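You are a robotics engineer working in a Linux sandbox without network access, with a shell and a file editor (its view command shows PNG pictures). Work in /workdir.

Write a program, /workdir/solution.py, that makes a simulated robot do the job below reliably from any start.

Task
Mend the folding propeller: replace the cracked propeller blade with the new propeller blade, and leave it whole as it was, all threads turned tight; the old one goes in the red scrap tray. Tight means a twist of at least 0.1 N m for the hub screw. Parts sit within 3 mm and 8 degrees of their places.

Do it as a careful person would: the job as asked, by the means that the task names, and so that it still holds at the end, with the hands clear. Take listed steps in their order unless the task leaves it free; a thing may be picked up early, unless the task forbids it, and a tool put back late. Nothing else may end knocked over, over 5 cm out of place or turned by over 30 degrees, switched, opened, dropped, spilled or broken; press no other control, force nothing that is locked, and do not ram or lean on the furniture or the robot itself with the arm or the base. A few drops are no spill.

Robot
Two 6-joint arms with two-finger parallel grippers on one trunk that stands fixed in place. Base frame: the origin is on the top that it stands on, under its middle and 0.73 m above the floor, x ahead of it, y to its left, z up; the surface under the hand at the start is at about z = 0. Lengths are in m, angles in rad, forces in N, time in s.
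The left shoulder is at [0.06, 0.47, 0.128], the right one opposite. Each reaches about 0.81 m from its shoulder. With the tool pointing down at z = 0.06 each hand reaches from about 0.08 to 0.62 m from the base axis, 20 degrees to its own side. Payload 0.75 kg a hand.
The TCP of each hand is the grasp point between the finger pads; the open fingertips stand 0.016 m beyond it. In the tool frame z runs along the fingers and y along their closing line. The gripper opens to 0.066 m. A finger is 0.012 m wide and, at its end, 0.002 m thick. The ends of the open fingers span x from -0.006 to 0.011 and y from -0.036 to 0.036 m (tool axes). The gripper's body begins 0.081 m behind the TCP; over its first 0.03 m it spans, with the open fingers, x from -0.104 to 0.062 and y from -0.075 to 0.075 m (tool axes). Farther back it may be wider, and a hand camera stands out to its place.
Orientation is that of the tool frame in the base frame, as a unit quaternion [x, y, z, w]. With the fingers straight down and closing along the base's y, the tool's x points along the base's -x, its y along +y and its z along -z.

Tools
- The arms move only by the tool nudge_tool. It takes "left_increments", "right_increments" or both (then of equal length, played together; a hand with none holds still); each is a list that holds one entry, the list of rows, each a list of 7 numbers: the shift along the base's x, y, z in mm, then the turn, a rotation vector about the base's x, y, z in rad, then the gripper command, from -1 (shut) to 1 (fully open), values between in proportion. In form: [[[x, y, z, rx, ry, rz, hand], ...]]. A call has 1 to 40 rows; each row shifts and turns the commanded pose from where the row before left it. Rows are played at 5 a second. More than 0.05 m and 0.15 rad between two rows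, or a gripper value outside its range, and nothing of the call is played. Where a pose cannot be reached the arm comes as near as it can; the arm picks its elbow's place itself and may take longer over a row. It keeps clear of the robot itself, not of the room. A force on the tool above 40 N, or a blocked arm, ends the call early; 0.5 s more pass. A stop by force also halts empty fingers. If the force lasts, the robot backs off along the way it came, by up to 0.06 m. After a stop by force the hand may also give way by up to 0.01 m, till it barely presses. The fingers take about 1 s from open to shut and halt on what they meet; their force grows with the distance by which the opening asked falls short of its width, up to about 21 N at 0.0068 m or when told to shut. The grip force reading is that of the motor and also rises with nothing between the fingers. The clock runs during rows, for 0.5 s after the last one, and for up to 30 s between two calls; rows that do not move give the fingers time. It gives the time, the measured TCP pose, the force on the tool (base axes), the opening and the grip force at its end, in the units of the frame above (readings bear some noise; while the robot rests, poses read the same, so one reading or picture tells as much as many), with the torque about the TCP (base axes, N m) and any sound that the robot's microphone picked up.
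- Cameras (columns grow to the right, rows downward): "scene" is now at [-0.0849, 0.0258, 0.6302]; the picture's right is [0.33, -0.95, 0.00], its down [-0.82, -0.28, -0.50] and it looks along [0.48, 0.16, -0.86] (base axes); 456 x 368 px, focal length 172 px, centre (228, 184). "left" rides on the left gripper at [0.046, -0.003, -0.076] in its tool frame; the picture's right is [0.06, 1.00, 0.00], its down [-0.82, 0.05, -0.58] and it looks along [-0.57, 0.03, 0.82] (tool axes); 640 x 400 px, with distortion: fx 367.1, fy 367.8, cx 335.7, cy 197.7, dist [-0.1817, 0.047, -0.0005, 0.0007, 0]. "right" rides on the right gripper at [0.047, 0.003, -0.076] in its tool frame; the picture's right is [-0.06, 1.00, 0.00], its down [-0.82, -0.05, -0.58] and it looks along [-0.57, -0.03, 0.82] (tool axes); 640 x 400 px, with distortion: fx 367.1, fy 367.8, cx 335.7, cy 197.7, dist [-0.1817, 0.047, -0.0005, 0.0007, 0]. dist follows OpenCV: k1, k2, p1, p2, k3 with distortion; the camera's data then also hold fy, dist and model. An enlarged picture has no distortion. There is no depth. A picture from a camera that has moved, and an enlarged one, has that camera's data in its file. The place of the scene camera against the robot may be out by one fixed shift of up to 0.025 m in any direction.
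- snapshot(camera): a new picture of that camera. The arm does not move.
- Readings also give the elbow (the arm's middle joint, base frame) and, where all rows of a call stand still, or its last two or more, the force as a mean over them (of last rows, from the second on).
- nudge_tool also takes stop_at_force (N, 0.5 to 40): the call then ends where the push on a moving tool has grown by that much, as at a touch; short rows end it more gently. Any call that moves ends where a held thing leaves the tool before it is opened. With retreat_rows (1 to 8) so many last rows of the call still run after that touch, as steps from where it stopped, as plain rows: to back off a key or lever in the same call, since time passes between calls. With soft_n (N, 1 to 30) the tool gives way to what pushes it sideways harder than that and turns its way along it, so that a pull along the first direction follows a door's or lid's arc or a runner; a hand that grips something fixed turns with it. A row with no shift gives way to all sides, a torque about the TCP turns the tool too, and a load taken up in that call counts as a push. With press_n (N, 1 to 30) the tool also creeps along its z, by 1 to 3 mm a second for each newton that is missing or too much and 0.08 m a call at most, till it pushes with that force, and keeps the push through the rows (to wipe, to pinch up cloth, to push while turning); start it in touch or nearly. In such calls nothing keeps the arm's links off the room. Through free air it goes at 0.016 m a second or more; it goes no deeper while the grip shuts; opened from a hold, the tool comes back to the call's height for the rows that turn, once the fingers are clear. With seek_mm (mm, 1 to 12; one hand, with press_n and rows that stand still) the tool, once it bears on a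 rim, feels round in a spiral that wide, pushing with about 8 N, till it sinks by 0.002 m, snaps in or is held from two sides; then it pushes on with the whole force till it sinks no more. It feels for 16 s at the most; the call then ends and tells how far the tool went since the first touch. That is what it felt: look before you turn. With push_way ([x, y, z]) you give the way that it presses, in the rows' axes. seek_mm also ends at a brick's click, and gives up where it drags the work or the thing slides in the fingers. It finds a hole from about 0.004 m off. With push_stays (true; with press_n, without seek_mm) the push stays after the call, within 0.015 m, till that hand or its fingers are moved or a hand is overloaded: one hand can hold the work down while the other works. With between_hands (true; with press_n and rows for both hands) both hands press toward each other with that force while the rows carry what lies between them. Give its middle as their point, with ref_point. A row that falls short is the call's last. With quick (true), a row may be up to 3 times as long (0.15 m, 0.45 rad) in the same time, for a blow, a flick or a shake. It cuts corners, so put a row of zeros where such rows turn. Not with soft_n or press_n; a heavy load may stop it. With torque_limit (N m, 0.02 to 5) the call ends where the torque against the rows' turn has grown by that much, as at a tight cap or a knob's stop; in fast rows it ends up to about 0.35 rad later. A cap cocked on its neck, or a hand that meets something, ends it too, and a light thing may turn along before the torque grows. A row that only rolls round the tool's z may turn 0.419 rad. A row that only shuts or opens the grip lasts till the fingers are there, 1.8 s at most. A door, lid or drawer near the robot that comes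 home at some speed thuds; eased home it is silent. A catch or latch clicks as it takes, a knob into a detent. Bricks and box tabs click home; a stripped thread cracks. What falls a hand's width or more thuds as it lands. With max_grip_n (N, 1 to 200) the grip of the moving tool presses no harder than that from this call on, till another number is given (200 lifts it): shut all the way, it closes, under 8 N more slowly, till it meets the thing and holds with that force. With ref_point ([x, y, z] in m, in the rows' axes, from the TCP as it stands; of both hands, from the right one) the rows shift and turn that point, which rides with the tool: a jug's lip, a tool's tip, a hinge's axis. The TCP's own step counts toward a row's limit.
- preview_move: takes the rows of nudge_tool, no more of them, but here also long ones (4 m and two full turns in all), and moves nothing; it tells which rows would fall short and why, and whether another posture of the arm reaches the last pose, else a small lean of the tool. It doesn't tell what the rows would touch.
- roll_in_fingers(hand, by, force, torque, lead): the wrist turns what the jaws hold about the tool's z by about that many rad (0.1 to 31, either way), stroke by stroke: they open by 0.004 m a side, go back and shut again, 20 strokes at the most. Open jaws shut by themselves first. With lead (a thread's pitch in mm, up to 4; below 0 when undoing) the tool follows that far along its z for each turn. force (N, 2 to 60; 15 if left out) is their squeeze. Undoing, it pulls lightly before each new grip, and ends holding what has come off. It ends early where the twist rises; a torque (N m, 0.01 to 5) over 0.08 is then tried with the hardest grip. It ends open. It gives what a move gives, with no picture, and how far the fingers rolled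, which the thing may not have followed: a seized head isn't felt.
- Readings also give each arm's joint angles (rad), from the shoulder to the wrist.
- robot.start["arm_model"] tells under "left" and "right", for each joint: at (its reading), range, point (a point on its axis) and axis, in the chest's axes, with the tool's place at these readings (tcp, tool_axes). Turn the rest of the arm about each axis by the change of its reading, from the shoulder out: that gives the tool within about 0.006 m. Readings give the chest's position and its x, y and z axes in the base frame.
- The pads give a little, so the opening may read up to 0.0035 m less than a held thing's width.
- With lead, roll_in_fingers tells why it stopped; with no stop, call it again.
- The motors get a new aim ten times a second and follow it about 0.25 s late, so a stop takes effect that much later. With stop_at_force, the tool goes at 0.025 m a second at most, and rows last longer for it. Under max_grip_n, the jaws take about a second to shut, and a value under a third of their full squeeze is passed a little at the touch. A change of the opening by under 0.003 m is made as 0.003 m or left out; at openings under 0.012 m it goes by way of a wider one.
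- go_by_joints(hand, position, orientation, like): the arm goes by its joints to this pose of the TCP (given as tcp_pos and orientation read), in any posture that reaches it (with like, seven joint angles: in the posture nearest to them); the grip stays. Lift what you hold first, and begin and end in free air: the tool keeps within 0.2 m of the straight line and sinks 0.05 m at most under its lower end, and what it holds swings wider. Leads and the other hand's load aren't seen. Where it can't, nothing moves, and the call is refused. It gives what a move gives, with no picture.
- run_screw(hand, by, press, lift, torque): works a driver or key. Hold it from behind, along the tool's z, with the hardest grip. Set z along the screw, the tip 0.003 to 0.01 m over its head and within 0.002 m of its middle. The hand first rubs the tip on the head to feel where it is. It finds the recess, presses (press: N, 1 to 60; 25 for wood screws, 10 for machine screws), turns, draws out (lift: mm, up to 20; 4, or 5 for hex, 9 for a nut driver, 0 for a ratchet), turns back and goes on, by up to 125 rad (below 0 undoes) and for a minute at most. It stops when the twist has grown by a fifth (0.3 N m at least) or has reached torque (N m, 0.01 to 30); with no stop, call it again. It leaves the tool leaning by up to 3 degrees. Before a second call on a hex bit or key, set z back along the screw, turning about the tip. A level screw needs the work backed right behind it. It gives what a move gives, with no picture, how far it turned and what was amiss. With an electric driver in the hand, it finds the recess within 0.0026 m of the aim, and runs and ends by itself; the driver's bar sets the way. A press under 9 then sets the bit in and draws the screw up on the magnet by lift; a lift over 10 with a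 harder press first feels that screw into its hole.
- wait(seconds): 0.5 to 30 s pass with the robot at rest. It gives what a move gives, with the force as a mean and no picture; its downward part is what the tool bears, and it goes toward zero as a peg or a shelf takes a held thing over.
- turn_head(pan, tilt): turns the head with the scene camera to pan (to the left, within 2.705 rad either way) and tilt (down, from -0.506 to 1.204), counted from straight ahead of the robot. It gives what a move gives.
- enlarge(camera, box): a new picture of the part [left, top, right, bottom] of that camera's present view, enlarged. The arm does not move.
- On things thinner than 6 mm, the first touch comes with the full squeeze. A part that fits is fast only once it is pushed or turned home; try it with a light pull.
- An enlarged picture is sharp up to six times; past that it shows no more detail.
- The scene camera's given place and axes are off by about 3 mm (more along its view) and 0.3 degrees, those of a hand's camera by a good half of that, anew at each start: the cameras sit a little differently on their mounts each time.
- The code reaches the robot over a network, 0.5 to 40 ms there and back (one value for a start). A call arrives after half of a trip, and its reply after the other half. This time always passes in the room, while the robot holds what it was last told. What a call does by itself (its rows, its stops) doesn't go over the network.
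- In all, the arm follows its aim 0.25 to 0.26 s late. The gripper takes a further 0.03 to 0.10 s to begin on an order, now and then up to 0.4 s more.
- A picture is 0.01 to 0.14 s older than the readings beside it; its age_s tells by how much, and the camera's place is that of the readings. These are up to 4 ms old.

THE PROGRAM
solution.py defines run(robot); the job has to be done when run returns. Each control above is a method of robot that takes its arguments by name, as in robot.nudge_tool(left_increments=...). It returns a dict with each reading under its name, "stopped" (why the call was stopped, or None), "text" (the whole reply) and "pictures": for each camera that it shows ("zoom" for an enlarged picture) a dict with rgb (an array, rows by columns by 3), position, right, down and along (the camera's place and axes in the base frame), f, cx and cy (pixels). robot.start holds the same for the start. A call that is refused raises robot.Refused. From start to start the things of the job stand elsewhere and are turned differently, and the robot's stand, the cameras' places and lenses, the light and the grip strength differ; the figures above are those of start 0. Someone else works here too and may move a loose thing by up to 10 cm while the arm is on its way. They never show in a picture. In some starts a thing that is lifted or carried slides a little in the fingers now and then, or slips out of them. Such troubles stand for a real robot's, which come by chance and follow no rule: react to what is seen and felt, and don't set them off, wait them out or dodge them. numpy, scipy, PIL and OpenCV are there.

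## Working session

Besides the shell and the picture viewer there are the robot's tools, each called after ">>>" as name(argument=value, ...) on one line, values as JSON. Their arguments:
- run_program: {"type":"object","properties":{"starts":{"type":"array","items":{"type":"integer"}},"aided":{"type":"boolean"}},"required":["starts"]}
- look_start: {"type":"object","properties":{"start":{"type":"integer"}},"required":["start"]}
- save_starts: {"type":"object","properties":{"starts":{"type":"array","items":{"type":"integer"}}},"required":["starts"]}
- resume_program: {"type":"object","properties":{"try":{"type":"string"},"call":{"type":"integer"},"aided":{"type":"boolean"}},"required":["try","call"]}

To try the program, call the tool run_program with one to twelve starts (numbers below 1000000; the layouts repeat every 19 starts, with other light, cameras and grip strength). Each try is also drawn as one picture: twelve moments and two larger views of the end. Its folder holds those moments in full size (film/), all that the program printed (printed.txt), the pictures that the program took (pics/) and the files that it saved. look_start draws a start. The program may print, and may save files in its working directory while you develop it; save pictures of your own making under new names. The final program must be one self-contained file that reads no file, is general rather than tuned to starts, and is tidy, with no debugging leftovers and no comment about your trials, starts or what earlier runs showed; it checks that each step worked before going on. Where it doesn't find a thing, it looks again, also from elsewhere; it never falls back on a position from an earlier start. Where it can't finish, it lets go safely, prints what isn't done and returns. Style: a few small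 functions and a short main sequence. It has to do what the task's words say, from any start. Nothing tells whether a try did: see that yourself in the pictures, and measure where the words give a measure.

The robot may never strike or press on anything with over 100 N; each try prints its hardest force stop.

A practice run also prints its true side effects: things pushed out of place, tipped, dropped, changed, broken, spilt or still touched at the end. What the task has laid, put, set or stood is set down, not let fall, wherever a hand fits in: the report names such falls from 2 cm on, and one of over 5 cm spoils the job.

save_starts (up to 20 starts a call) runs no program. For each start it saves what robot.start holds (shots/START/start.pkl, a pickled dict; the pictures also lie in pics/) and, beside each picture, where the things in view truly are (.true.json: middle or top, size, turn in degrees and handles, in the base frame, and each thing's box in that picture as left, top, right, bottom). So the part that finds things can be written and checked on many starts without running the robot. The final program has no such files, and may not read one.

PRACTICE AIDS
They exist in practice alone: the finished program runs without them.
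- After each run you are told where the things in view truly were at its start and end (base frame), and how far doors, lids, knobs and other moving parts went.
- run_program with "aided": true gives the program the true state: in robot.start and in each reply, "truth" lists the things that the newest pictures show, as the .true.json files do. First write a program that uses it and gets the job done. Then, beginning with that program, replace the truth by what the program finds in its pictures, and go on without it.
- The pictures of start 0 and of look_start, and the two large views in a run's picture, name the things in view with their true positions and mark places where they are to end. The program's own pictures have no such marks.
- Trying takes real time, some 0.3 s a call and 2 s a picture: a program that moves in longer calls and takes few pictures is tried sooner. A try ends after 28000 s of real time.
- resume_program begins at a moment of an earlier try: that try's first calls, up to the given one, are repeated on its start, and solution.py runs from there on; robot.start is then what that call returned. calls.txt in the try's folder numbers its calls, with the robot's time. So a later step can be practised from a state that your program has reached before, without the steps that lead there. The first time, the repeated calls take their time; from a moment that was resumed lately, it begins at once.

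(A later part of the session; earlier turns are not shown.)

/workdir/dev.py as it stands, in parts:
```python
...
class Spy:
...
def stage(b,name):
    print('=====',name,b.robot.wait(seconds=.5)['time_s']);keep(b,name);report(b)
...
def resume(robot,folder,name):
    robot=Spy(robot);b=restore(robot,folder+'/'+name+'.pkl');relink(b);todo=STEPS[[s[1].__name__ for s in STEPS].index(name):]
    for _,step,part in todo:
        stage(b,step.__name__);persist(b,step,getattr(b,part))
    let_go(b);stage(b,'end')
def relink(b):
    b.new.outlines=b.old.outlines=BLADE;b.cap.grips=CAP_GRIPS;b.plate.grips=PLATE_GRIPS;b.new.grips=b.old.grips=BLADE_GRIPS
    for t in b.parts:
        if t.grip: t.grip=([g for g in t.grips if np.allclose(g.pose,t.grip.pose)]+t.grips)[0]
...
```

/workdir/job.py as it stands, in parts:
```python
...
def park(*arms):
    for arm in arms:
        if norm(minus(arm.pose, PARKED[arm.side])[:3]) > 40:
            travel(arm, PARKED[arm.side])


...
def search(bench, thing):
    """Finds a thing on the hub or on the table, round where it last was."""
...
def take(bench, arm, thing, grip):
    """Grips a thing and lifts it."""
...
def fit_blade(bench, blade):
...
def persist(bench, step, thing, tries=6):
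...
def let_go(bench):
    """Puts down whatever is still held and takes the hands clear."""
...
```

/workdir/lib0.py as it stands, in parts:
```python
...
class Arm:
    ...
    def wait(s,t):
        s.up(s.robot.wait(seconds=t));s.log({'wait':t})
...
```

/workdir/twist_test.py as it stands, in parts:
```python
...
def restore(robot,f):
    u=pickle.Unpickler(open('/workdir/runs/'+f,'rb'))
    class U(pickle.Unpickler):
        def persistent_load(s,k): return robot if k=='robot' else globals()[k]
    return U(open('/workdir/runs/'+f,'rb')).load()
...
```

View /workdir/runs/119_start161/film.png

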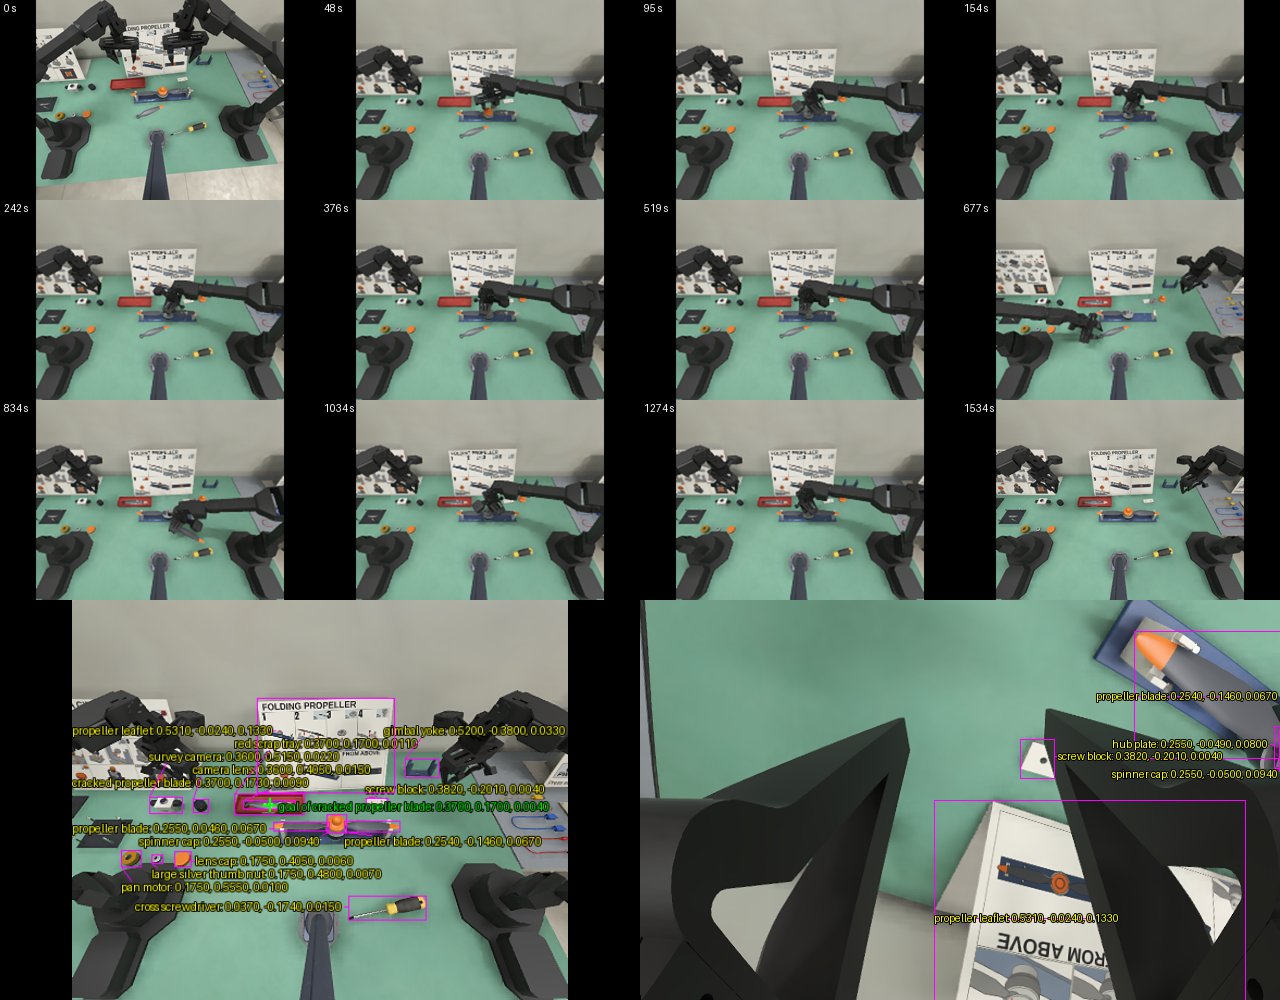

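```bash
cd /workdir && W=200 ./lg 119 161 | sed -n '/===== scrap/,/===== fit_plate/p' | grep -v agree | head -70; ls runs/119_start161 | grep -E 'hook|drag'; cat runs/119_start161/printed.txt | tail -5
```

```text
===== scrap 583.0
locate scrap tray 0.99 [364.3 169.9 0. -0. -0. -95.2]
in tray 0.46 [438.4 216. 0. -0. -0. -93.8]
hand over cracked blade right 0 to [348. 0. 0. 0. 0. -90.] left 1
at r t602 [-0.5 -1.3 -1.1 -0.3 0.1 -0.2] F [-2.5 -6.4 -2.2] gap 35.9 
shut r t603 [-0.7 -1.3 -1.1 -0.2 0.1 -0.1] F [-1.7 -0.6 -0.5] gap 23.4 
up r t606 [ 0.7 0.4 -1.7 0. 0. -0.1] F [1.8 5.8 0.4] gap 23.4 
in hand cracked blade [ 1.2 -0.1 -1. -0.2 -0.5 -0.6] gap 23.4 []
set r t617 [-0.7 -0.3 0.3 -0. -0. -0.1] F [-1.9 -3.1 0.1] gap 23.4 
carry cracked blade left [-0. 0. 19. 0. 0. 0.] to [368. 250. 3.9 -0. 0. -89.7]
at l t640 [-0.3 0.5 0.7 0.1 -0.1 0. ] F [-2.7 3.4 -0.9] gap 35.9 
shut l t641 [-0.9 0.1 0.7 -0. 0.1 -0. ] F [ 0.4 -0.5 0.4] gap 23.4 
up l t643 [-0.6 1.8 -5.4 0.5 0.2 0.2] F [ 2.3 -3.1 -2.4] gap 23.4 
in hand cracked blade [ 0.4 -0.2 0.5 -0.1 -0.6 -0.8] gap 23.4 []
set l t658 [ 0.7 -0.1 1.6 -0.1 -0.3 0.1] F [-1. 1.5 2. ] gap 23.4 
in tray 0.99 [368.7 251.6 0. -0. -0. -93.8]
===== fit_blade 666.6
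hand over new blade left 45 to [348. 0. 0. 0. 0. -90.] right 0
at l t683 [ 0.7 -0.2 -0.4 -0.1 0.1 0.3] F [ 1.5 -0.9 -3.9] gap 35.9 
shut l t684 [ 1.1 -0.3 -0.3 0.1 -0.1 0.4] F [-0.8 2. -0.3] gap 23.4 
up l t686 [ 0.7 -0.3 0.2 -0.1 -0. 0.5] F [ 1.2 -1.8 -2.7] gap 23.4 
in hand new blade [-0.2 -0.1 0.7 0.2 0.7 1.7] gap 23.4 []
set l t698 [-0.2 0. -0.7 -0.1 0.2 0.1] F [0.7 0.9 0.4] gap 23.4 
hand over new blade right 6 to [ 180. -96. 0. -0. -0. -120.] right 0
at r t725 [-0.8 -1.1 -0.3 -0.3 0.2 -0. ] F [-4. -5.4 -2.1] gap 35.9 
shut r t727 [-0.8 -1.1 -0.3 -0.3 0.2 -0. ] F [-0.5 -1.2 0.1] gap 23.4 
up r t729 [ 0. -0.8 0.6 -0.3 0. 0. ] F [-4.7 -7.8 -2.3] gap 23.4 
 !! right t731.1 stopped in row 7 (right hand): the held thing left the tool; the commanded pose is now the measured one thud
Trying again: the new blade has left the fingers
 fit57 new blade False 16 137 rel [ 0. -0.7 -0.4 0. 0. -0. ] at [252.6 -67.1 62. 0.1 0. -90.1]
 fit58 new blade False 20 137 rel [-0.6 0.3 0.2 -0. 0. 0. ] at [261.9 -68.3 62.2 0.1 -0. -94.2]
 fit59 new blade False 9 136 rel [ 0.2 0.2 0. 0. -0. 0. ] at [242.7 -68.1 62.3 0.1 -0. -86.1]
 fit60 new blade False 11 138 rel [ 0. -0.1 0.3 0. -0.1 0.1] at [271.5 -68.1 61.9 0.1 0. -98. ]
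 fit61 new blade False 12 137 rel [ 0.2 0.1 -0.1 -0. 0. -0. ] at [233.7 -67.9 62.3 0.1 -0. -82.4]
locate new blade 0.94 [346.6 21.4 0. 0. 0. -86. ]
SIDE 1.57 True -0.5 []
SIDE 1 True -0.3 []
SIDE 2.15 True -0.4 []
rolls [-0.5 -0.3 -0.4] []
hand over new blade right 6 to [ 180. -96. 0. -0. -0. -120.] right 0
at r t790 [-1.2 -0.7 0.3 -0.3 0.1 0.3] F [-2.8 -4.1 -1.3] gap 35.9 
shut r t791 [-0.9 -0.2 0.4 -0.1 0.1 -0.1] F [-1.4 -2.1 -0.6] gap 23.4 
up r t794 [-0. 0. -3.5 -0. 0.2 -0.1] F [10.4 15. -1.7] gap 23.4 
in hand new blade [ 1. 0.2 0.2 -0.2 0.5 -1.5] gap 23.4 []
set r t815 [-0.5 0.6 -0.2 0.2 0.1 -0.1] F [ 0.2 -1.3 -1.5] gap 23.4 
at r t831 [ 0.1 -0.5 0.3 0. -0.1 0.1] F [-1.1 -2.5 -1.3] gap 35.9 
shut r t832 [ 0.4 -0.6 0.3 0. -0.2 0. ] F [-0.1 -0.1 0.2] gap 23.4 
up r t834 [ 0.1 1.2 -0.3 0. 0.1 0. ] F [ 3.5 9.4 -0.4] gap 23.4 
in hand new blade [ 0.2 -0. -0.2 0.1 0.2 -0.7] gap 23.4 []
in [ 0.3 0.1 1.6 -0.5 0.1 -0.2] [-2.3, -4.6, -4.1] []
seated [ 0.7 -0.2 -1. -0.3 -0.1 -0.3] [-4.1, -7.2, -1.7] []
left [ 0.2 0.6 -0. 0. 0. -1. ] [1.7, 4.7, -1.3] []
===== fit_plate 872.0
Trying again: the new blade has left the fingers
```

```bash
cd /workdir && cat e.py && grep -n "def resume" -A28 dev.py && tail -8 runs/118_start161/calls.txt | cut -c1-200 && cat runs/118_start161/printed.txt && sed -n 520,660p job.py
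```

```text
84:def resume(robot,folder,name):
85-    robot=Spy(robot);b=restore(robot,folder+'/'+name+'.pkl');relink(b);todo=STEPS[[s[1].__name__ for s in STEPS].index(name):]
86-    for _,step,part in todo:
87-        stage(b,step.__name__);persist(b,step,getattr(b,part))
88-    let_go(b);stage(b,'end')
89-def relink(b):
90-    b.new.outlines=b.old.outlines=BLADE;b.cap.grips=CAP_GRIPS;b.plate.grips=PLATE_GRIPS;b.new.grips=b.old.grips=BLADE_GRIPS
91-    for t in b.parts:
92-        if t.grip: t.grip=([g for g in t.grips if np.allclose(g.pose,t.grip.pose)]+t.grips)[0]
93-def pack(view):
94-    v=dict(view.__dict__);v['eye']=view.eye.pose;v.pop('channels',0);v.pop('colours',0);v['image']=np.clip(v['image'],0,255).astype(np.uint8);return v
95-def unpack(d):
96-    v=View.__new__(View);v.__dict__.update(d);v.eye=Eye(d['eye']);v.image=d['image'].astype(np.float32);return v
97-LAST=[None]
98-def dump_views(b,t,views):
99-    if 'OFF' in globals(): return
100-    ND[0]+=1;pickle.dump(dict(views=[pack(v) for v in views],pose=t.pose,name=t.name,jig=b.jig.pose,truth=LAST[0]),open('m%03d.pkl'%ND[0],'wb'))
101-import traceback
102-_run=run
103-def run(robot):
104-    try: (globals().get('main') or _run)(robot)
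105-    except Exception as e:
106-        print(traceback.format_exc());builtins.print('CRASH',repr(e)[:150])
107-def on_block():
108-    st(snap=True);p,k=st('hub plate'),st('screw block' and 'screw block') or [(*np.round(np.array(a['centre'])*1e3).tolist(),a['yaw']) for a in TR[0] if a['name']=='screw block']
109-    if p and k: return np.abs(apply(inv(flat(*k[0][:2],0,np.radians(k[0][3]))),(*p[0][:2],0))[:2]).round(1)
110-def dump_side(v,t,ang,roll,seen):
111-    tr=[(a['centre'],a['yaw'],a['tilt']) for a in TR[0] if a['name']=='propeller blade' and norm(np.array(a['centre'])*1e3-middle_of(t))<45]
112-    v=pack(v);v['image']=cv2.imencode('.png',v['image'])[1];v['clear']=cv2.imencode('.png',v['clear'])[1];ND[0]+=1
587 740.2 s nudge_tool
588 741.2 s wait
589 741.2 s snapshot
590 748.3 s nudge_tool
591 749.0 s enlarge
592 754.0 s enlarge
593 754.1 s enlarge
594 754.2 s enlarge
Trying again: the new blade is not where it was
Stopped, as the new blade cannot be brought into reach. Not done: set the new blade on its pin; put the hub plate back; turn the screws tight; push the spinner cap on
def hand_over(bench, blade, takers):
    """Lays a blade where one of these arms can have it with its grip; tells whether there is such a place."""
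    spots = relay_spots(bench)
    for margin in (2, 1):
        for (taker, next_grip), (arm, grip) in product(takers, ways_to_take(bench, blade, margin)):
            for spot in workable(bench, arm, spots[taker.may_reach(spots @ next_grip.pose)], grip, margin):
                if can_take(bench, taker, spot[None], next_grip, margin):
                    print('hand over', blade.name, arm.side, BLADE_GRIPS.index(grip), 'to', pr(minus(spot, np.eye(4))), taker.side, BLADE_GRIPS.index(next_grip))  #D
                    take(bench, arm, blade, grip)
                    set_down(bench, blade, spot)
                    return True
    return False


def tipping(spot, grip, side):
    """The hand's way down to where a blade stands on its edge, and sideways to tip it over."""
    T = spot @ pose(turn=(-.35 * side, 0, 0)) @ grip.pose
    return [overhead(T)] + [pose(side * sweep * spot[:3, 1] + (0, 0, height)) @ T
                            for sweep, height in ((0, 30), (0, 13), (6.5, 23), (38, 23))]


def shift_on_edge(bench, blade, side=1):
    """Moves a blade by its aerofoil, which stands up on its edge in the squeeze; tells whether an arm can.

    Tipped toward its y side the blade lies as before, tipped the other way it is turned over.
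    """
    spots, obstacles = relay_spots(bench, 40), bench.obstacles()
    for grip, arm in product(EDGE_GRIPS[side], bench.arms):
        near = arm.may_reach(spots @ grip.pose) & can_take(bench, arm, blade.pose[None], grip)
        for path in (tipping(spot, grip, side) for spot in spots[near]):
            if arm.plan(*path, margin=2) is not None and not any(hand_hits(T, obstacles) for T in path):
                print('on edge', blade.name, arm.side, EDGE_GRIPS[side].index(grip), 'to', pr(minus(path[2] @ inv(grip.pose), np.eye(4))), side)  #D
                approach(bench, arm, blade, grip)
                arm.jaws(0)
                arm.press(above(blade.pose @ grip.pose, 12))
                arm.jaws(0)
                show(arm, 'edge', blade.pose @ grip.pose); print(st('blade', True, arm.side))  #D
                arm.go(above(arm.pose, 20), 4)
                travel(arm, path[0])
                arm.go(path[1])
                arm.press(path[2], 4)
                show(arm, 'edge down', path[2]); print(st('blade', True, arm.side))  #D
                arm.jaws(arm.gap + 13)
                for T in path[3:]:
                    arm.go(T, 3)
                blade.fallen = True
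                search(bench, blade)
                return True
    return False


def hooks(heading):
    """The shut fingers with one corner in a blade's ring, the hand leaning toward the heading."""
    return [Grip(down(0, 0, 4, heading + np.pi * (pitch < 0), pitch) @ pose((6 * np.sign(pitch), 0, -16)), -12)
            for pitch in (.4, -.4, .25, -.25)]


def drag_clear(bench, blade):
    """Drags a blade by its ring away from what leaves no room for a grip; tells whether an arm can."""
    ways = np.radians(np.r_[-180:180:30])
    shifts = np.array([flat(45 * np.cos(way), 45 * np.sin(way)) for way in ways])
    room = clearance(bench)((blade.pose @ shifts)[:, :3, 3])
    for i in np.argsort(-room)[:np.sum(room > 18)]:
        for hook, arm in product(hooks(ways[i]), bench.arms):
            if all(can_take(bench, arm, place[None], hook) for place in (blade.pose, blade.pose @ shifts[i])):
                print('drag', arm.side, np.degrees(ways[i]), room.round(), pr(minus(hook.pose, down(0, 0, 0))), st('blade', True, 'scene'))  #D
                approach(bench, arm, blade, hook)
                show(arm, 'hook', blade.pose @ hook.pose); save(arm.look(apply(blade.pose, (0, 0, 10)), 60, False), name='hook')  #D
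                arm.press(blade.pose @ shifts[i] @ hook.pose, 3)
                show(arm, 'dragged', blade.pose @ shifts[i] @ hook.pose); save(arm.look(None, None, False), name='dragged')  #D
                search(bench, blade)
                return True
    return False


def ring_rolls(bench, blade):
    """Measures from several sides how far the ring of a blade on the mat is rolled."""
    for angle, arm in product((1.57, -1.57, 1, -1, 2.15, -2.15), bench.arms):
        lookout = flat(*blade.pose[:2, 3], 0, yaw_of(blade.pose) + angle) @ down(-170, 0, SAFE_Z)
        if arm.plan(lookout) is not None:
            park(*(other for other in bench.arms if other is not arm))
            travel(arm, lookout)
            blade.put(flat(*blade.pose[:2, 3], 0, yaw_of(blade.pose)), lying(4, .03))
            if fit(arm.look(apply(blade.pose, (50, 0, 0)), 230).without(bench.uprights()), blade, LOOSE_BLADE, .25):
                level = blade.pose
                blade.put(level @ pose(turn=(-.04, 0, 0)), (1, 1, 1.5, .3, .02, 0))
                view = arm.look(apply(level, (0, 0, 8)), 70).without(bench.uprights())
                seen, roll = fit(view, blade, RING_FACE, .6), blade.pose[2, 1]
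                blade.put(level, lying(2, .02))
                dump_side(view, blade, angle, roll, seen)  #D
                if seen:
                    yield roll


def face_up(bench, blade):
    """Lays a fallen blade on the bare mat with its right side up; upside down it rests rolled by 5 degrees."""
    if blade.parent or abs(blade.pose[2, 3]) > 2 or propped(overview(bench), blade):
        bring_to(bench, blade, list(product(bench.arms, BLADE_GRIPS)))
        put_aside(bench, blade)
    for _ in range(8):
        rolls = list(islice(ring_rolls(bench, blade), 3))
        print('rolls', np.degrees(rolls).round(1), st('propeller blade', True, 'scene')[1:])  #D
        if rolls and np.median(rolls) > -.036:
            blade.fallen = False
            return
        if not (rolls and shift_on_edge(bench, blade, -1)):
            put_aside(bench, blade)
    raise Failure(f'the {blade.name} does not turn over')


def bring_to(bench, blade, takers):
    """Passes a blade over the table until one of these arms can have it with its grip."""
    any_grip = [(arm, grip) for grip in BLADE_GRIPS for arm in dict(takers)]
    for _ in range(7):
        if any(way in takers for way in ways_to_take(bench, blade, 1)):
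            return
        if not (hand_over(bench, blade, takers) or hand_over(bench, blade, any_grip)
                or shift_on_edge(bench, blade) or drag_clear(bench, blade)):
            break
    raise Failure(f'the {blade.name} cannot be brought into reach')


def watch_hub(bench, part):
    """Measures a held part and the hub under it in one picture; tells whether both show."""
    arm, jig = bench.right, bench.jig
    depth, width, hub = (55, 110, toned(MOTOR, 'not_blue')) if part is bench.cap else (70, 95, BARE_HUB)
    view = arm.look(apply(jig.pose, (0, 0, depth)), width)
    shows = fit(view, part, BLADE[:2] if part is bench.new else outlines_of(bench, part), .25)
    view = view.without(hull for hull, _ in placed(part, part.outlines))
    if fit(view, jig, hub, .3):
        return shows
    bench.belief.fade(arm.slot[6:], 1, 2 * FLEX_SIGMA)
    return fit(view, jig, hub, .2) and shows


def line_up(bench, part, hand):
    """Brings a held part to a pose just over its peg, and a blade's tip over its fork; tells whether all is in sight."""
    examine(bench, part)
    watch_hub(bench, part)
    bench.right.go(hand(), 5)
    check_hold(bench, part)
```

```bash
cd /workdir && sed -n 880,949p job.py
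```

```text
def tighten_screws(bench, _):
    for screw in bench.screws:
        tighten(bench, screw)


def fit_cap(bench, cap):
    fetch(bench, cap)
    mount(bench, cap, entry=10, catch=8.5, push=14, attempts=2)


def recover(bench, thing):
    """Takes the hands out of the way and finds the thing again, unless it is still held."""
    for arm in bench.arms:
        arm.take(bench.robot.wait(seconds=1))
    if thing.parent in bench.arms and not bench.holder(thing):
        thing.put(inv(bench.jig.pose) @ thing.pose, np.zeros(6), bench.jig)
    park(*bench.arms)
    if not bench.holder(thing) and not (thing is bench.old and in_tray(bench)):
        bench.right.opening, thing.fallen = FULL_OPEN, thing.fallen or bool(thing.parent)
        search(bench, thing)
        if thing is bench.plate and all(screw.out > THREAD - .1 for screw in bench.screws):
            orient_plate(bench)


def persist(bench, step, thing, tries=6):
    for attempt in range(tries):
        try:
            if attempt:
                recover(bench, thing)
            return step(bench, thing)
        except Mishap as mishap:
            print(f'Trying again: {mishap}')
            report(bench)  #D
    raise Failure('it went wrong too often')


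def let_go(bench):
    """Puts down whatever is still held and takes the hands clear."""
    try:
        for thing in bench.parts:
            if bench.holder(thing):
                put_aside(bench, thing)
        park(*bench.arms)
    except (Failure, bench.robot.Refused) as failure:
        print(f'The hands could not be cleared: {failure}')


STEPS = [('find the parts', survey, 'jig'),
         ('take the spinner cap off', remove_cap, 'cap'),
         ('undo the screws and take the hub plate off', remove_plate, 'plate'),
         ('put the cracked blade in the scrap tray', scrap, 'old'),
         ('set the new blade on its pin', fit_blade, 'new'),
         ('put the hub plate back', fit_plate, 'plate'),
         ('turn the screws tight', tighten_screws, 'plate'),
         ('push the spinner cap on', fit_cap, 'cap')]


def run(robot):
    robot = Spy(robot)  #D
    bench, todo = Bench(robot), list(STEPS)
    try:
        while todo:
            _, step, part = todo[0]
            stage(bench, step.__name__)  #D
            persist(bench, step, getattr(bench, part))
            todo.pop(0)
    except (Failure, robot.Refused) as failure:
        print(f'Stopped, as {failure}. Not done: ' + '; '.join(name for name, _, _ in todo))
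    let_go(bench)
    stage(bench, 'end')  #D
```

```bash
cd /workdir && cat > e.py <<'EOF'
def main(robot):
    resume(robot, '/workdir/runs/119_start161', 'fit_blade')
EOF
sed -n 60,84p dev.py; grep -n "def fit_blade" -A22 job.py; grep -n "def fetch" -A22 job.py; grep -n "^def approach" -A32 job.py
```

```text
def st(name='hub screw',snap=False,cam='right'):
    if snap and 'truth' in RB[0].start: RB[0].snapshot(camera=cam)
    return [(*np.round(np.array(a['centre'])*1e3).astype(int).tolist(),int(a['yaw']),a['tilt']) for a in TR[0] if name in a['name'] and 'centre' in a and not any(w in a['name'] for w in('lens','gimbal','block','driver'))]
def report(b):
    if 'truth' in RB[0].start:
        st(snap=True,cam='scene');print('  TRUTH',*[(n,st(n)) for n in('cracked','blade','hub plate','hub screw','spinner','red scrap')])
def stage(b,name):
    print('=====',name,b.robot.wait(seconds=.5)['time_s']);keep(b,name);report(b)
def again(robot,f,side='right',opening=None):
    b=restore(robot,f)
    for a in b.arms:
        a.take(robot.start);a.lost=True;a.aim=a.q+a.sag
    if opening is not None: getattr(b,side).opening=opening
    return b
class Eye:
    def __init__(s,T): s.pose=T
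def dump(b,view,x,best,wave):
    p=apply(b.plate.pose,(x,0,0));t=[a for a in st() if abs(a[1]-p[1])<15]
    TRUE[0]='T z%d %d e%.0f'%(t[0][2]-73,t[0][3],(np.degrees(np.angle(wave)/4)-t[0][3]+45)%90-45) if t else ''
    TRUE[0]+=' y%.1f w%.2f'%(best[1],abs(wave)/120)
    ND[0]+=1
    if ND[0]%6==1:
        v=dict(view.__dict__);v['eye']=view.eye.pose;v.pop('channels',0);v.pop('colours',0);v['image']=np.clip(v['image'],0,255).astype(np.uint8)
        pickle.dump(dict(view=v,plate=b.plate.pose,x=x,truth=t,best=best),open('d%03d.pkl'%ND[0],'wb'))
def resume(robot,folder,name):
856:def fit_blade(bench, blade):
857-    for _ in range(2):
858-        if blade.fallen and not bench.holder(blade):
859-            face_up(bench, blade)
860-        bring_to(bench, blade, [(bench.right, RING_GRIP)])
861-    take(bench, bench.right, blade, RING_GRIP)
862-    mount(bench, blade, entry=9.7, catch=5.2, push=2, aim=(0, -.7))
863-
864-
865-def fetch(bench, part):
866-    """Takes the plate or the cap with a grip that also serves at the hub."""
867-    for arm, grip in ways_to_take(bench, part, 1):
868-        if can_take(bench, arm, (bench.jig.pose @ part.seat)[None], grip):
869-            return take(bench, arm, part, grip)
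870-    raise Failure(f'the {part.name} is out of reach')
871-
872-
873-def fit_plate(bench, plate):
874-    fetch(bench, plate)
875-    for screw in bench.screws:
876-        screw.out = THREAD
877-    mount(bench, plate, entry=27, catch=22.5, push=2)
878-
865:def fetch(bench, part):
866-    """Takes the plate or the cap with a grip that also serves at the hub."""
867-    for arm, grip in ways_to_take(bench, part, 1):
868-        if can_take(bench, arm, (bench.jig.pose @ part.seat)[None], grip):
869-            return take(bench, arm, part, grip)
870-    raise Failure(f'the {part.name} is out of reach')
871-
872-
873-def fit_plate(bench, plate):
874-    fetch(bench, plate)
875-    for screw in bench.screws:
876-        screw.out = THREAD
877-    mount(bench, plate, entry=27, catch=22.5, push=2)
878-
879-
880-def tighten_screws(bench, _):
881-    for screw in bench.screws:
882-        tighten(bench, screw)
883-
884-
885-def fit_cap(bench, cap):
886-    fetch(bench, cap)
887-    mount(bench, cap, entry=10, catch=8.5, push=14, attempts=2)
400:def approach(bench, arm, thing, grip):
401-    """Goes down to a thing while watching it, until the open fingers stand round it."""
402-    hand = lambda height=0: above(thing.pose @ grip.pose, height)
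403-    park(*(other for other in bench.arms if other is not arm))
404-    arm.opening = FULL_OPEN
405-    travel(arm, hand())
406-    for height, width in ((None, None), (55, None), (22, 95)):
407-        if height:
408-            arm.opening = grip.width + (12 if width else 30)
409-            arm.go(hand(height))
410-        if not thing.parent:
411-            bench.belief.fade(thing.slot, 1, np.multiply(lying(3, .03), [1, 1, 0, 0, 0, 1]))
412-        if not sight(bench, arm, thing, apply(hand(), (0, 0, 12)) if width else None, width):
413-            raise Mishap(f'the {thing.name} is not where it was')
414-    arm.go(hand(6), 8)
415-    arm.trim(hand(5), 1.5, tries=2)
416-    arm.press(hand())
417-
418-
419-def take(bench, arm, thing, grip):
420-    """Grips a thing and lifts it."""
421-    if bench.holder(thing):
422-        return
423-    approach(bench, arm, thing, grip)
424-    hand = lambda: thing.pose @ grip.pose
425-    if abs(arm.pose[2, 3] - hand()[2, 3]) > 1.2:
426-        arm.trim(hand(), 1, tries=1)
427-    show(arm, 'at', hand())  #D
428-    if not -4 < arm.jaws(0) - grip.width < 1.2:
429-        show(arm, 'missed', hand())  #D
430-        arm.jaws(grip.width + 12)
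431-        raise Mishap(f'the fingers missed the {thing.name}')
432-    show(arm, 'shut', hand())  #D
```

```bash
cd /workdir && ./mk
```

```text
(no output)
```

>>> resume_program(try="118_start161", call=594, aided=true)

```text
start 161: the program ran to its end; ended at 754 s after 0 calls; force stops 0; side effects: none; picture: runs/120_start161/film.png
truly, at the start (base frame, m): propeller blade middle [0.255, 0.046, 0.067], turned 90.0 degrees; propeller blade middle [0.164, 0.031, 0.005], turned -69.0 degrees; hub plate middle [0.255, -0.05, 0.08], turned -90.0 degrees; spinner cap middle [0.255, -0.05, 0.094], turned -90.0 degrees; cracked propeller blade middle [0.255, -0.146, 0.067], turned -90.0 degrees; scrap top [0.37, 0.17, 0.004], turned -90.0 degrees; red scrap tray middle [0.37, 0.17, 0.011], turned -90.0 degrees; propeller leaflet middle [0.531, -0.024, 0.133], turned -87.0 degrees; screw block middle [0.382, -0.201, 0.004], turned -83.0 degrees; cross screwdriver middle [0.037, -0.174, 0.015], turned 102.0 degrees; camera lens middle [0.36, 0.405, 0.015], turned -90.0 degrees; lens cap middle [0.175, 0.405, 0.006], turned -90.0 degrees
truly, at the end (base frame, m): propeller blade middle [0.255, 0.046, 0.067], turned 90.0 degrees; propeller blade middle [0.305, -0.035, 0.005], turned -94.0 degrees; hub plate middle [0.377, -0.232, 0.015], turned -36.0 degrees; hub screw middle [0.362, -0.222, 0.008], turned 94.0 degrees; hub screw middle [0.391, -0.244, 0.008], turned 139.0 degrees; spinner cap middle [0.402, -0.301, 0.018], turned -90.0 degrees; cracked propeller blade middle [0.369, 0.173, 0.009], turned -91.0 degrees; scrap top [0.37, 0.17, 0.004], turned -90.0 degrees; camera lens middle [0.36, 0.405, 0.015], turned -90.0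 degrees; lens cap middle [0.175, 0.405, 0.006], turned -90.0 degrees; screw block middle [0.382, -0.201, 0.004], turned -83.0 degrees; red scrap tray middle [0.37, 0.17, 0.011], turned -90.0 degrees; survey camera middle [0.36, 0.515, 0.022], turned -90.0 degrees; large silver thumb nut middle [0.175, 0.48, 0.007], turned -90.0 degrees; gimbal yoke middle [0.52, -0.38, 0.033], turned -92.0 degrees; pan motor middle [0.175, 0.555, 0.01], turned -90.0 degrees
CRASH FileNotFoundError(2, 'No such file or directory')
```

```bash
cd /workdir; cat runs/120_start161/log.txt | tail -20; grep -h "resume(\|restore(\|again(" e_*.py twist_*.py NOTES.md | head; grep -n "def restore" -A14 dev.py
```

```text
Traceback (most recent call last):
  File "solution.py", line 1755, in run
    try: (globals().get('main') or _run)(robot)
         ~~~~~~~~~~~~~~~~~~~~~~~~~~~~~~~^^^^^^^
  File "solution.py", line 1766, in main
    resume(robot, '/workdir/runs/119_start161', 'fit_blade')
    ~~~~~~^^^^^^^^^^^^^^^^^^^^^^^^^^^^^^^^^^^^^^^^^^^^^^^^^^
  File "solution.py", line 1736, in resume
    robot=Spy(robot);b=restore(robot,folder+'/'+name+'.pkl');relink(b);todo=STEPS[[s[1].__name__ for s in STEPS].index(name):]
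                       ~~~~~~~^^^^^^^^^^^^^^^^^^^^^^^^^^^^^^
  File "solution.py", line 1685, in restore
    u=pickle.Unpickler(open('/workdir/runs/'+f,'rb'))
                       ~~~~^^^^^^^^^^^^^^^^^^^^^^^^^
FileNotFoundError: [Errno 2] No such file or directory: '/workdir/runs//workdir/runs/119_start161/fit_blade.pkl'

    b=restore(robot,'056_start10/state.pkl');R=b.right
    b=restore(robot,'053_start10/state.pkl');R=b.right;J=b.jig
    if resume: b=restore(robot,resume[0]+'/'+resume[1]+'.pkl');room=None
def restore(robot,f):
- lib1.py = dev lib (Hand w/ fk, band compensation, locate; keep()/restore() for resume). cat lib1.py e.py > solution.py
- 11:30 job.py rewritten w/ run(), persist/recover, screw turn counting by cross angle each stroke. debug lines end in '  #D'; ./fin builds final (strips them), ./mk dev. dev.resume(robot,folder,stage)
33:def restore(robot,f):
34-    u=pickle.Unpickler(open('/workdir/runs/'+f,'rb'))
35-    class U(pickle.Unpickler):
36-        def persistent_load(s,k): return robot if k=='robot' else globals()[k]
37-    return U(open('/workdir/runs/'+f,'rb')).load()
38-_take=Arm.take
39-def _t(s,r):
40-    if r.get('stopped') or r.get('heard'): print('  !!',s.side,'t%.1f'%r['time_s'],(r.get('stopped') or '')[:110],r.get('heard') or '')
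41-    return _take(s,r)
42-Arm.take=_t
43-
44-import builtins
45-_log=open('log.txt','w') if __name__!='solution' and 'OFF' not in globals() else None
46-def print(*a,**k):
47-    builtins.print(*a,**k,file=_log or sys.stdout,flush=True)
```

```bash
cd /workdir && cat > e.py <<'EOF'
def main(robot):
    robot=Spy(robot);b=restore(robot,'119_start161/fit_blade.pkl');relink(b)
    r=robot.wait(seconds=.5)
    for a in b.arms:
        a.take(r);a.lost=True;a.aim=a.q+a.sag
    park(*b.arms)
    search(b,b.new)
    stage(b,'fit_blade');persist(b,fit_blade,b.new)
    let_go(b);stage(b,'end')
EOF
./mk
```

```text
(no output)
```

>>> resume_program(try="118_start161", call=594, aided=true)

```text
start 161: the program ran to its end; ended at 905 s after 97 calls; force stops 0; side effects: none; picture: runs/121_start161/film.png
truly, at the start (base frame, m): propeller blade middle [0.255, 0.046, 0.067], turned 90.0 degrees; propeller blade middle [0.164, 0.031, 0.005], turned -69.0 degrees; hub plate middle [0.255, -0.05, 0.08], turned -90.0 degrees; spinner cap middle [0.255, -0.05, 0.094], turned -90.0 degrees; cracked propeller blade middle [0.255, -0.146, 0.067], turned -90.0 degrees; scrap top [0.37, 0.17, 0.004], turned -90.0 degrees; red scrap tray middle [0.37, 0.17, 0.011], turned -90.0 degrees; propeller leaflet middle [0.531, -0.024, 0.133], turned -87.0 degrees; screw block middle [0.382, -0.201, 0.004], turned -83.0 degrees; cross screwdriver middle [0.037, -0.174, 0.015], turned 102.0 degrees; camera lens middle [0.36, 0.405, 0.015], turned -90.0 degrees; lens cap middle [0.175, 0.405, 0.006], turned -90.0 degrees
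truly, at the end (base frame, m): propeller blade middle [0.255, 0.046, 0.067], turned 90.0 degrees; propeller blade middle [0.305, -0.035, 0.005], turned -94.0 degrees; hub plate middle [0.377, -0.232, 0.015], turned -36.0 degrees; hub screw middle [0.362, -0.222, 0.008], turned 94.0 degrees; hub screw middle [0.391, -0.244, 0.008], turned 139.0 degrees; spinner cap middle [0.402, -0.301, 0.018], turned -90.0 degrees; cracked propeller blade middle [0.369, 0.173, 0.009], turned -91.0 degrees; scrap top [0.37, 0.17, 0.004], turned -90.0 degrees; camera lens middle [0.36, 0.405, 0.015], turned -90.0 degrees; lens cap middle [0.175, 0.405, 0.006], turned -90.0 degrees; screw block middle [0.382, -0.201, 0.004], turned -83.0 degrees; red scrap tray middle [0.37, 0.17, 0.011], turned -90.0 degrees; survey camera middle [0.36, 0.515, 0.022], turned -90.0 degrees; large silver thumb nut middle [0.175, 0.48, 0.007], turned -90.0 degrees; gimbal yoke middle [0.52, -0.38, 0.033], turned -92.0 degrees; pan motor middle [0.175, 0.555, 0.01], turned -90.0 degrees
Trying again: the new blade is not where it was
Trying again: the new blade is not where it was
CRASH Failure('the new blade cannot be brought into reach')
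```

```bash
cd /workdir; R=$(ls -d runs/*_start161 | tail -1); echo $R; grep -v '^  fit.*True' $R/log.txt | cut -c1-260 | tail -50; ls $R | grep -E 'hook|drag'
```

```text
runs/121_start161
locate new blade 0.43 [ 367.1 -173.7    0.     0.     0.   -76.9]
leaning new blade 6 0.58 [ 356. -218.   41.] yaw -65 slope -24
===== fit_blade 795.0
  TRUTH ('cracked', [(369, 173, 9, -91, 0)]) ('blade', [(255, 46, 67, 90, 0), (305, -35, 5, -94, 0), (369, 173, 9, -91, 0)]) ('hub plate', [(377, -232, 15, -36, 0)]) ('hub screw', [(362, -222, 8, 94, 0), (391, -244, 8, 139, 0)]) ('spinner', [(402, -301, 18, -9
hand over new blade right 7 to [172. -80.   0.   0.   0. 105.] right 0
  fit2 new blade False 3 57 rel [ 1.   0.2 -0.   0.  -0.   0. ] at [ 324.8 -151.8   68.5   13.7   21.3  -64.4]
Trying again: the new blade is not where it was
  TRUTH ('cracked', [(369, 173, 9, -91, 0)]) ('blade', [(255, 46, 67, 90, 0), (305, -35, 5, -94, 0), (369, 173, 9, -91, 0)]) ('hub plate', [(377, -232, 15, -36, 0)]) ('hub screw', [(362, -222, 8, 94, 0), (391, -244, 8, 139, 0)]) ('spinner', [(402, -301, 18, -9
locate new blade 0.42 [ 366.8 -173.8    0.     0.     0.   -76.9]
leaning new blade 8 0.41 [310.   0.   5.] yaw 86 slope 0
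hand over new blade right 26 to [164. -80.   0.   0.   0.  90.] right 0
  agree new blade [1. 1. 1. 1.]
  agree new blade [1. 1. 1. 1.]
  fit6 new blade False 29 168 rel [-0. -0.  0. -0. -0. -0.] at [299.5 -83.8  -0.4   3.1   8.   85.5]
Trying again: the new blade is not where it was
  TRUTH ('cracked', [(369, 173, 9, -91, 0)]) ('blade', [(255, 46, 67, 90, 0), (305, -35, 5, -94, 0), (369, 173, 9, -91, 0)]) ('hub plate', [(377, -232, 15, -36, 0)]) ('hub screw', [(362, -222, 8, 94, 0), (391, -244, 8, 139, 0)]) ('spinner', [(402, -301, 18, -9
locate new blade 0.43 [ 367.5 -173.8    0.     0.     0.   -76.9]
leaning new blade 10 0.72 [302. -36.   5.] yaw -93 slope 0
Traceback (most recent call last):
  File "solution.py", line 1755, in run
    try: (globals().get('main') or _run)(robot)
         ~~~~~~~~~~~~~~~~~~~~~~~~~~~~~~~^^^^^^^
  File "solution.py", line 1772, in main
    stage(b,'fit_blade');persist(b,fit_blade,b.new)
                         ~~~~~~~^^^^^^^^^^^^^^^^^^^
  File "solution.py", line 1611, in persist
    return step(bench, thing)
  File "solution.py", line 1562, in fit_blade
    bring_to(bench, blade, [(bench.right, RING_GRIP)])
    ~~~~~~~~^^^^^^^^^^^^^^^^^^^^^^^^^^^^^^^^^^^^^^^^^^
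  File "solution.py", line 1341, in bring_to
    raise Failure(f'the {blade.name} cannot be brought into reach')
<run_path>.Failure: the new blade cannot be brought into reach
```

```bash
cd /workdir; cp solution_final_111.py solution.py; md5sum solution.py; grep -n "^def can_take" -B2 -A22 job.py; grep -n "^def hand_hits" -A22 *.py | grep -E '^(core|job|models)\.py' | cut -d: -f2- | cut -c1-170; grep -n "^def workable" -A12 job.py; grep -n "^def clearance" -A16 job.py; grep -n "def obstacles" -A16 job.py
```

```text
ca71cbfc2464e0e328fd1ae606b95c58  solution.py
322-
323-
324:def can_take(bench, arm, places, grip, margin=1.):
325-    return next(workable(bench, arm, places, grip, margin), None) is not None
326-
327-
328-def parking_spots(bench, part):
329-    """Bare places for a round part, the best first: in easy reach of the right arm, out of the way of the blades."""
330-    room, spots = clearance(bench), grid(np.arange(100, 560, 10), np.arange(-480, -130, 10), [0])
331-    reach = norm(spots[:, :2] - bench.right.pivots[0, :2], axis=1)
332-    merit = (np.minimum(room(spots), 60) - .04 * np.abs(reach - 380)) * (reach > 280)
333-    for other, distance in ((bench.jig, 150), (bench.cap, 100)):
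334-        merit[norm(spots - other.pose[:3, 3] * [1, 1, 0], axis=1) < distance] = 0
335-    yaw = yaw_of(bench.jig.pose @ part.seat)
336-    return np.reshape([flat(*spots[i], yaw) for i in np.argsort(-merit) if merit[i] > 30], (-1, 4, 4))
337-
338-
339-def block_corners(bench):
340-    """Places for the plate on the screw block, with the hand clear of what stands behind it.
341-
342-    There the screws hang beside the block; on the mat they stand on their tips and may topple.
343-    """
344-    block, arm, lookout = bench.block, bench.right, down(*apply(bench.jig.pose, (60, -90, SAFE_Z)))
345-    views = [overview(bench)]
346-    if not bench.holder(bench.plate) and arm.plan(lookout) is not None:
306:def hand_hits(T, points):
job.py-307-    x, y, z = apply(inv(T), points).T
job.py-308-    body = (z < -75) & (x > -110) & (x < 70) & (np.abs(y) < 82)
job.py-309-    camera = (z < -55) & (x > 15) & (x < 75) & (np.abs(y) < 30)
job.py-310-    fingers = (z < 16) & (np.abs(x - 3) < 17 - .3 * z) & (np.abs(y) < 32 - .4 * z)
job.py-311-    return np.any(body | camera | fingers)
job.py-312-
job.py-313-

job.py-315-    """Those places of a thing at which the arm can come down with this grip."""
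job.py-316-    obstacles = bench.obstacles()

job.py-318-        T = place @ grip.pose
job.py-319-        clear = place[2, 3] > 50 or not hand_hits(T, obstacles)

job.py-321-            yield place
job.py-322-
job.py-323-

job.py-325-    return next(workable(bench, arm, places, grip, margin), None) is not None
job.py-326-
job.py-327-

314:def workable(bench, arm, places, grip, margin=1.):
315-    """Those places of a thing at which the arm can come down with this grip."""
316-    obstacles = bench.obstacles()
317-    for place in places[arm.may_reach(places @ grip.pose)]:
318-        T = place @ grip.pose
319-        clear = place[2, 3] > 50 or not hand_hits(T, obstacles)
320-        if clear and arm.plan(T, margin=margin) is not None and arm.plan(overhead(T), T, margin=.5) is not None:
321-            yield place
322-
323-
324-def can_take(bench, arm, places, grip, margin=1.):
325-    return next(workable(bench, arm, places, grip, margin), None) is not None
326-
298:def clearance(bench, cell=2):
299-    """A function that tells how far points of the table now are from anything that is not bare mat."""
300-    xs, ys = np.arange(-100, 600, cell), np.arange(-520, 520, cell)
301-    bare = cv2.medianBlur((chart([overview(bench)], xs, ys, 0)('mat') > .55).astype(np.uint8), 3)
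302-    room = cv2.distanceTransform(np.pad(bare, 1), cv2.DIST_L2, 5)[1:-1, 1:-1] * cell
303-    return lambda p: map_coordinates(room, [(p[..., 0] - xs[0]) / cell, (p[..., 1] - ys[0]) / cell], order=1)
304-
305-
306-def hand_hits(T, points):
307-    x, y, z = apply(inv(T), points).T
308-    body = (z < -75) & (x > -110) & (x < 70) & (np.abs(y) < 82)
309-    camera = (z < -55) & (x > 15) & (x < 75) & (np.abs(y) < 30)
310-    fingers = (z < 16) & (np.abs(x - 3) < 17 - .3 * z) & (np.abs(y) < 32 - .4 * z)
311-    return np.any(body | camera | fingers)
312-
313-
314-def workable(bench, arm, places, grip, margin=1.):
64:    def obstacles(self):
65-        return np.vstack([*self.uprights(), apply(self.tray.pose, TRAY_RIM)])
66-
67-    def holder(self, thing):
68-        return thing.parent if thing.parent in self.arms and thing.parent.gap > 4 else None
69-
70-
71-def overhead(T):
72-    return above(T, max(SAFE_Z - T[2, 3], 0))
73-
74-
75-def rise(arm):
76-    if arm.pose[2, 3] < SAFE_Z - 15:
77-        arm.go(overhead(arm.pose))
78-    if arm.lost:
79-        arm.sync()
80-
```

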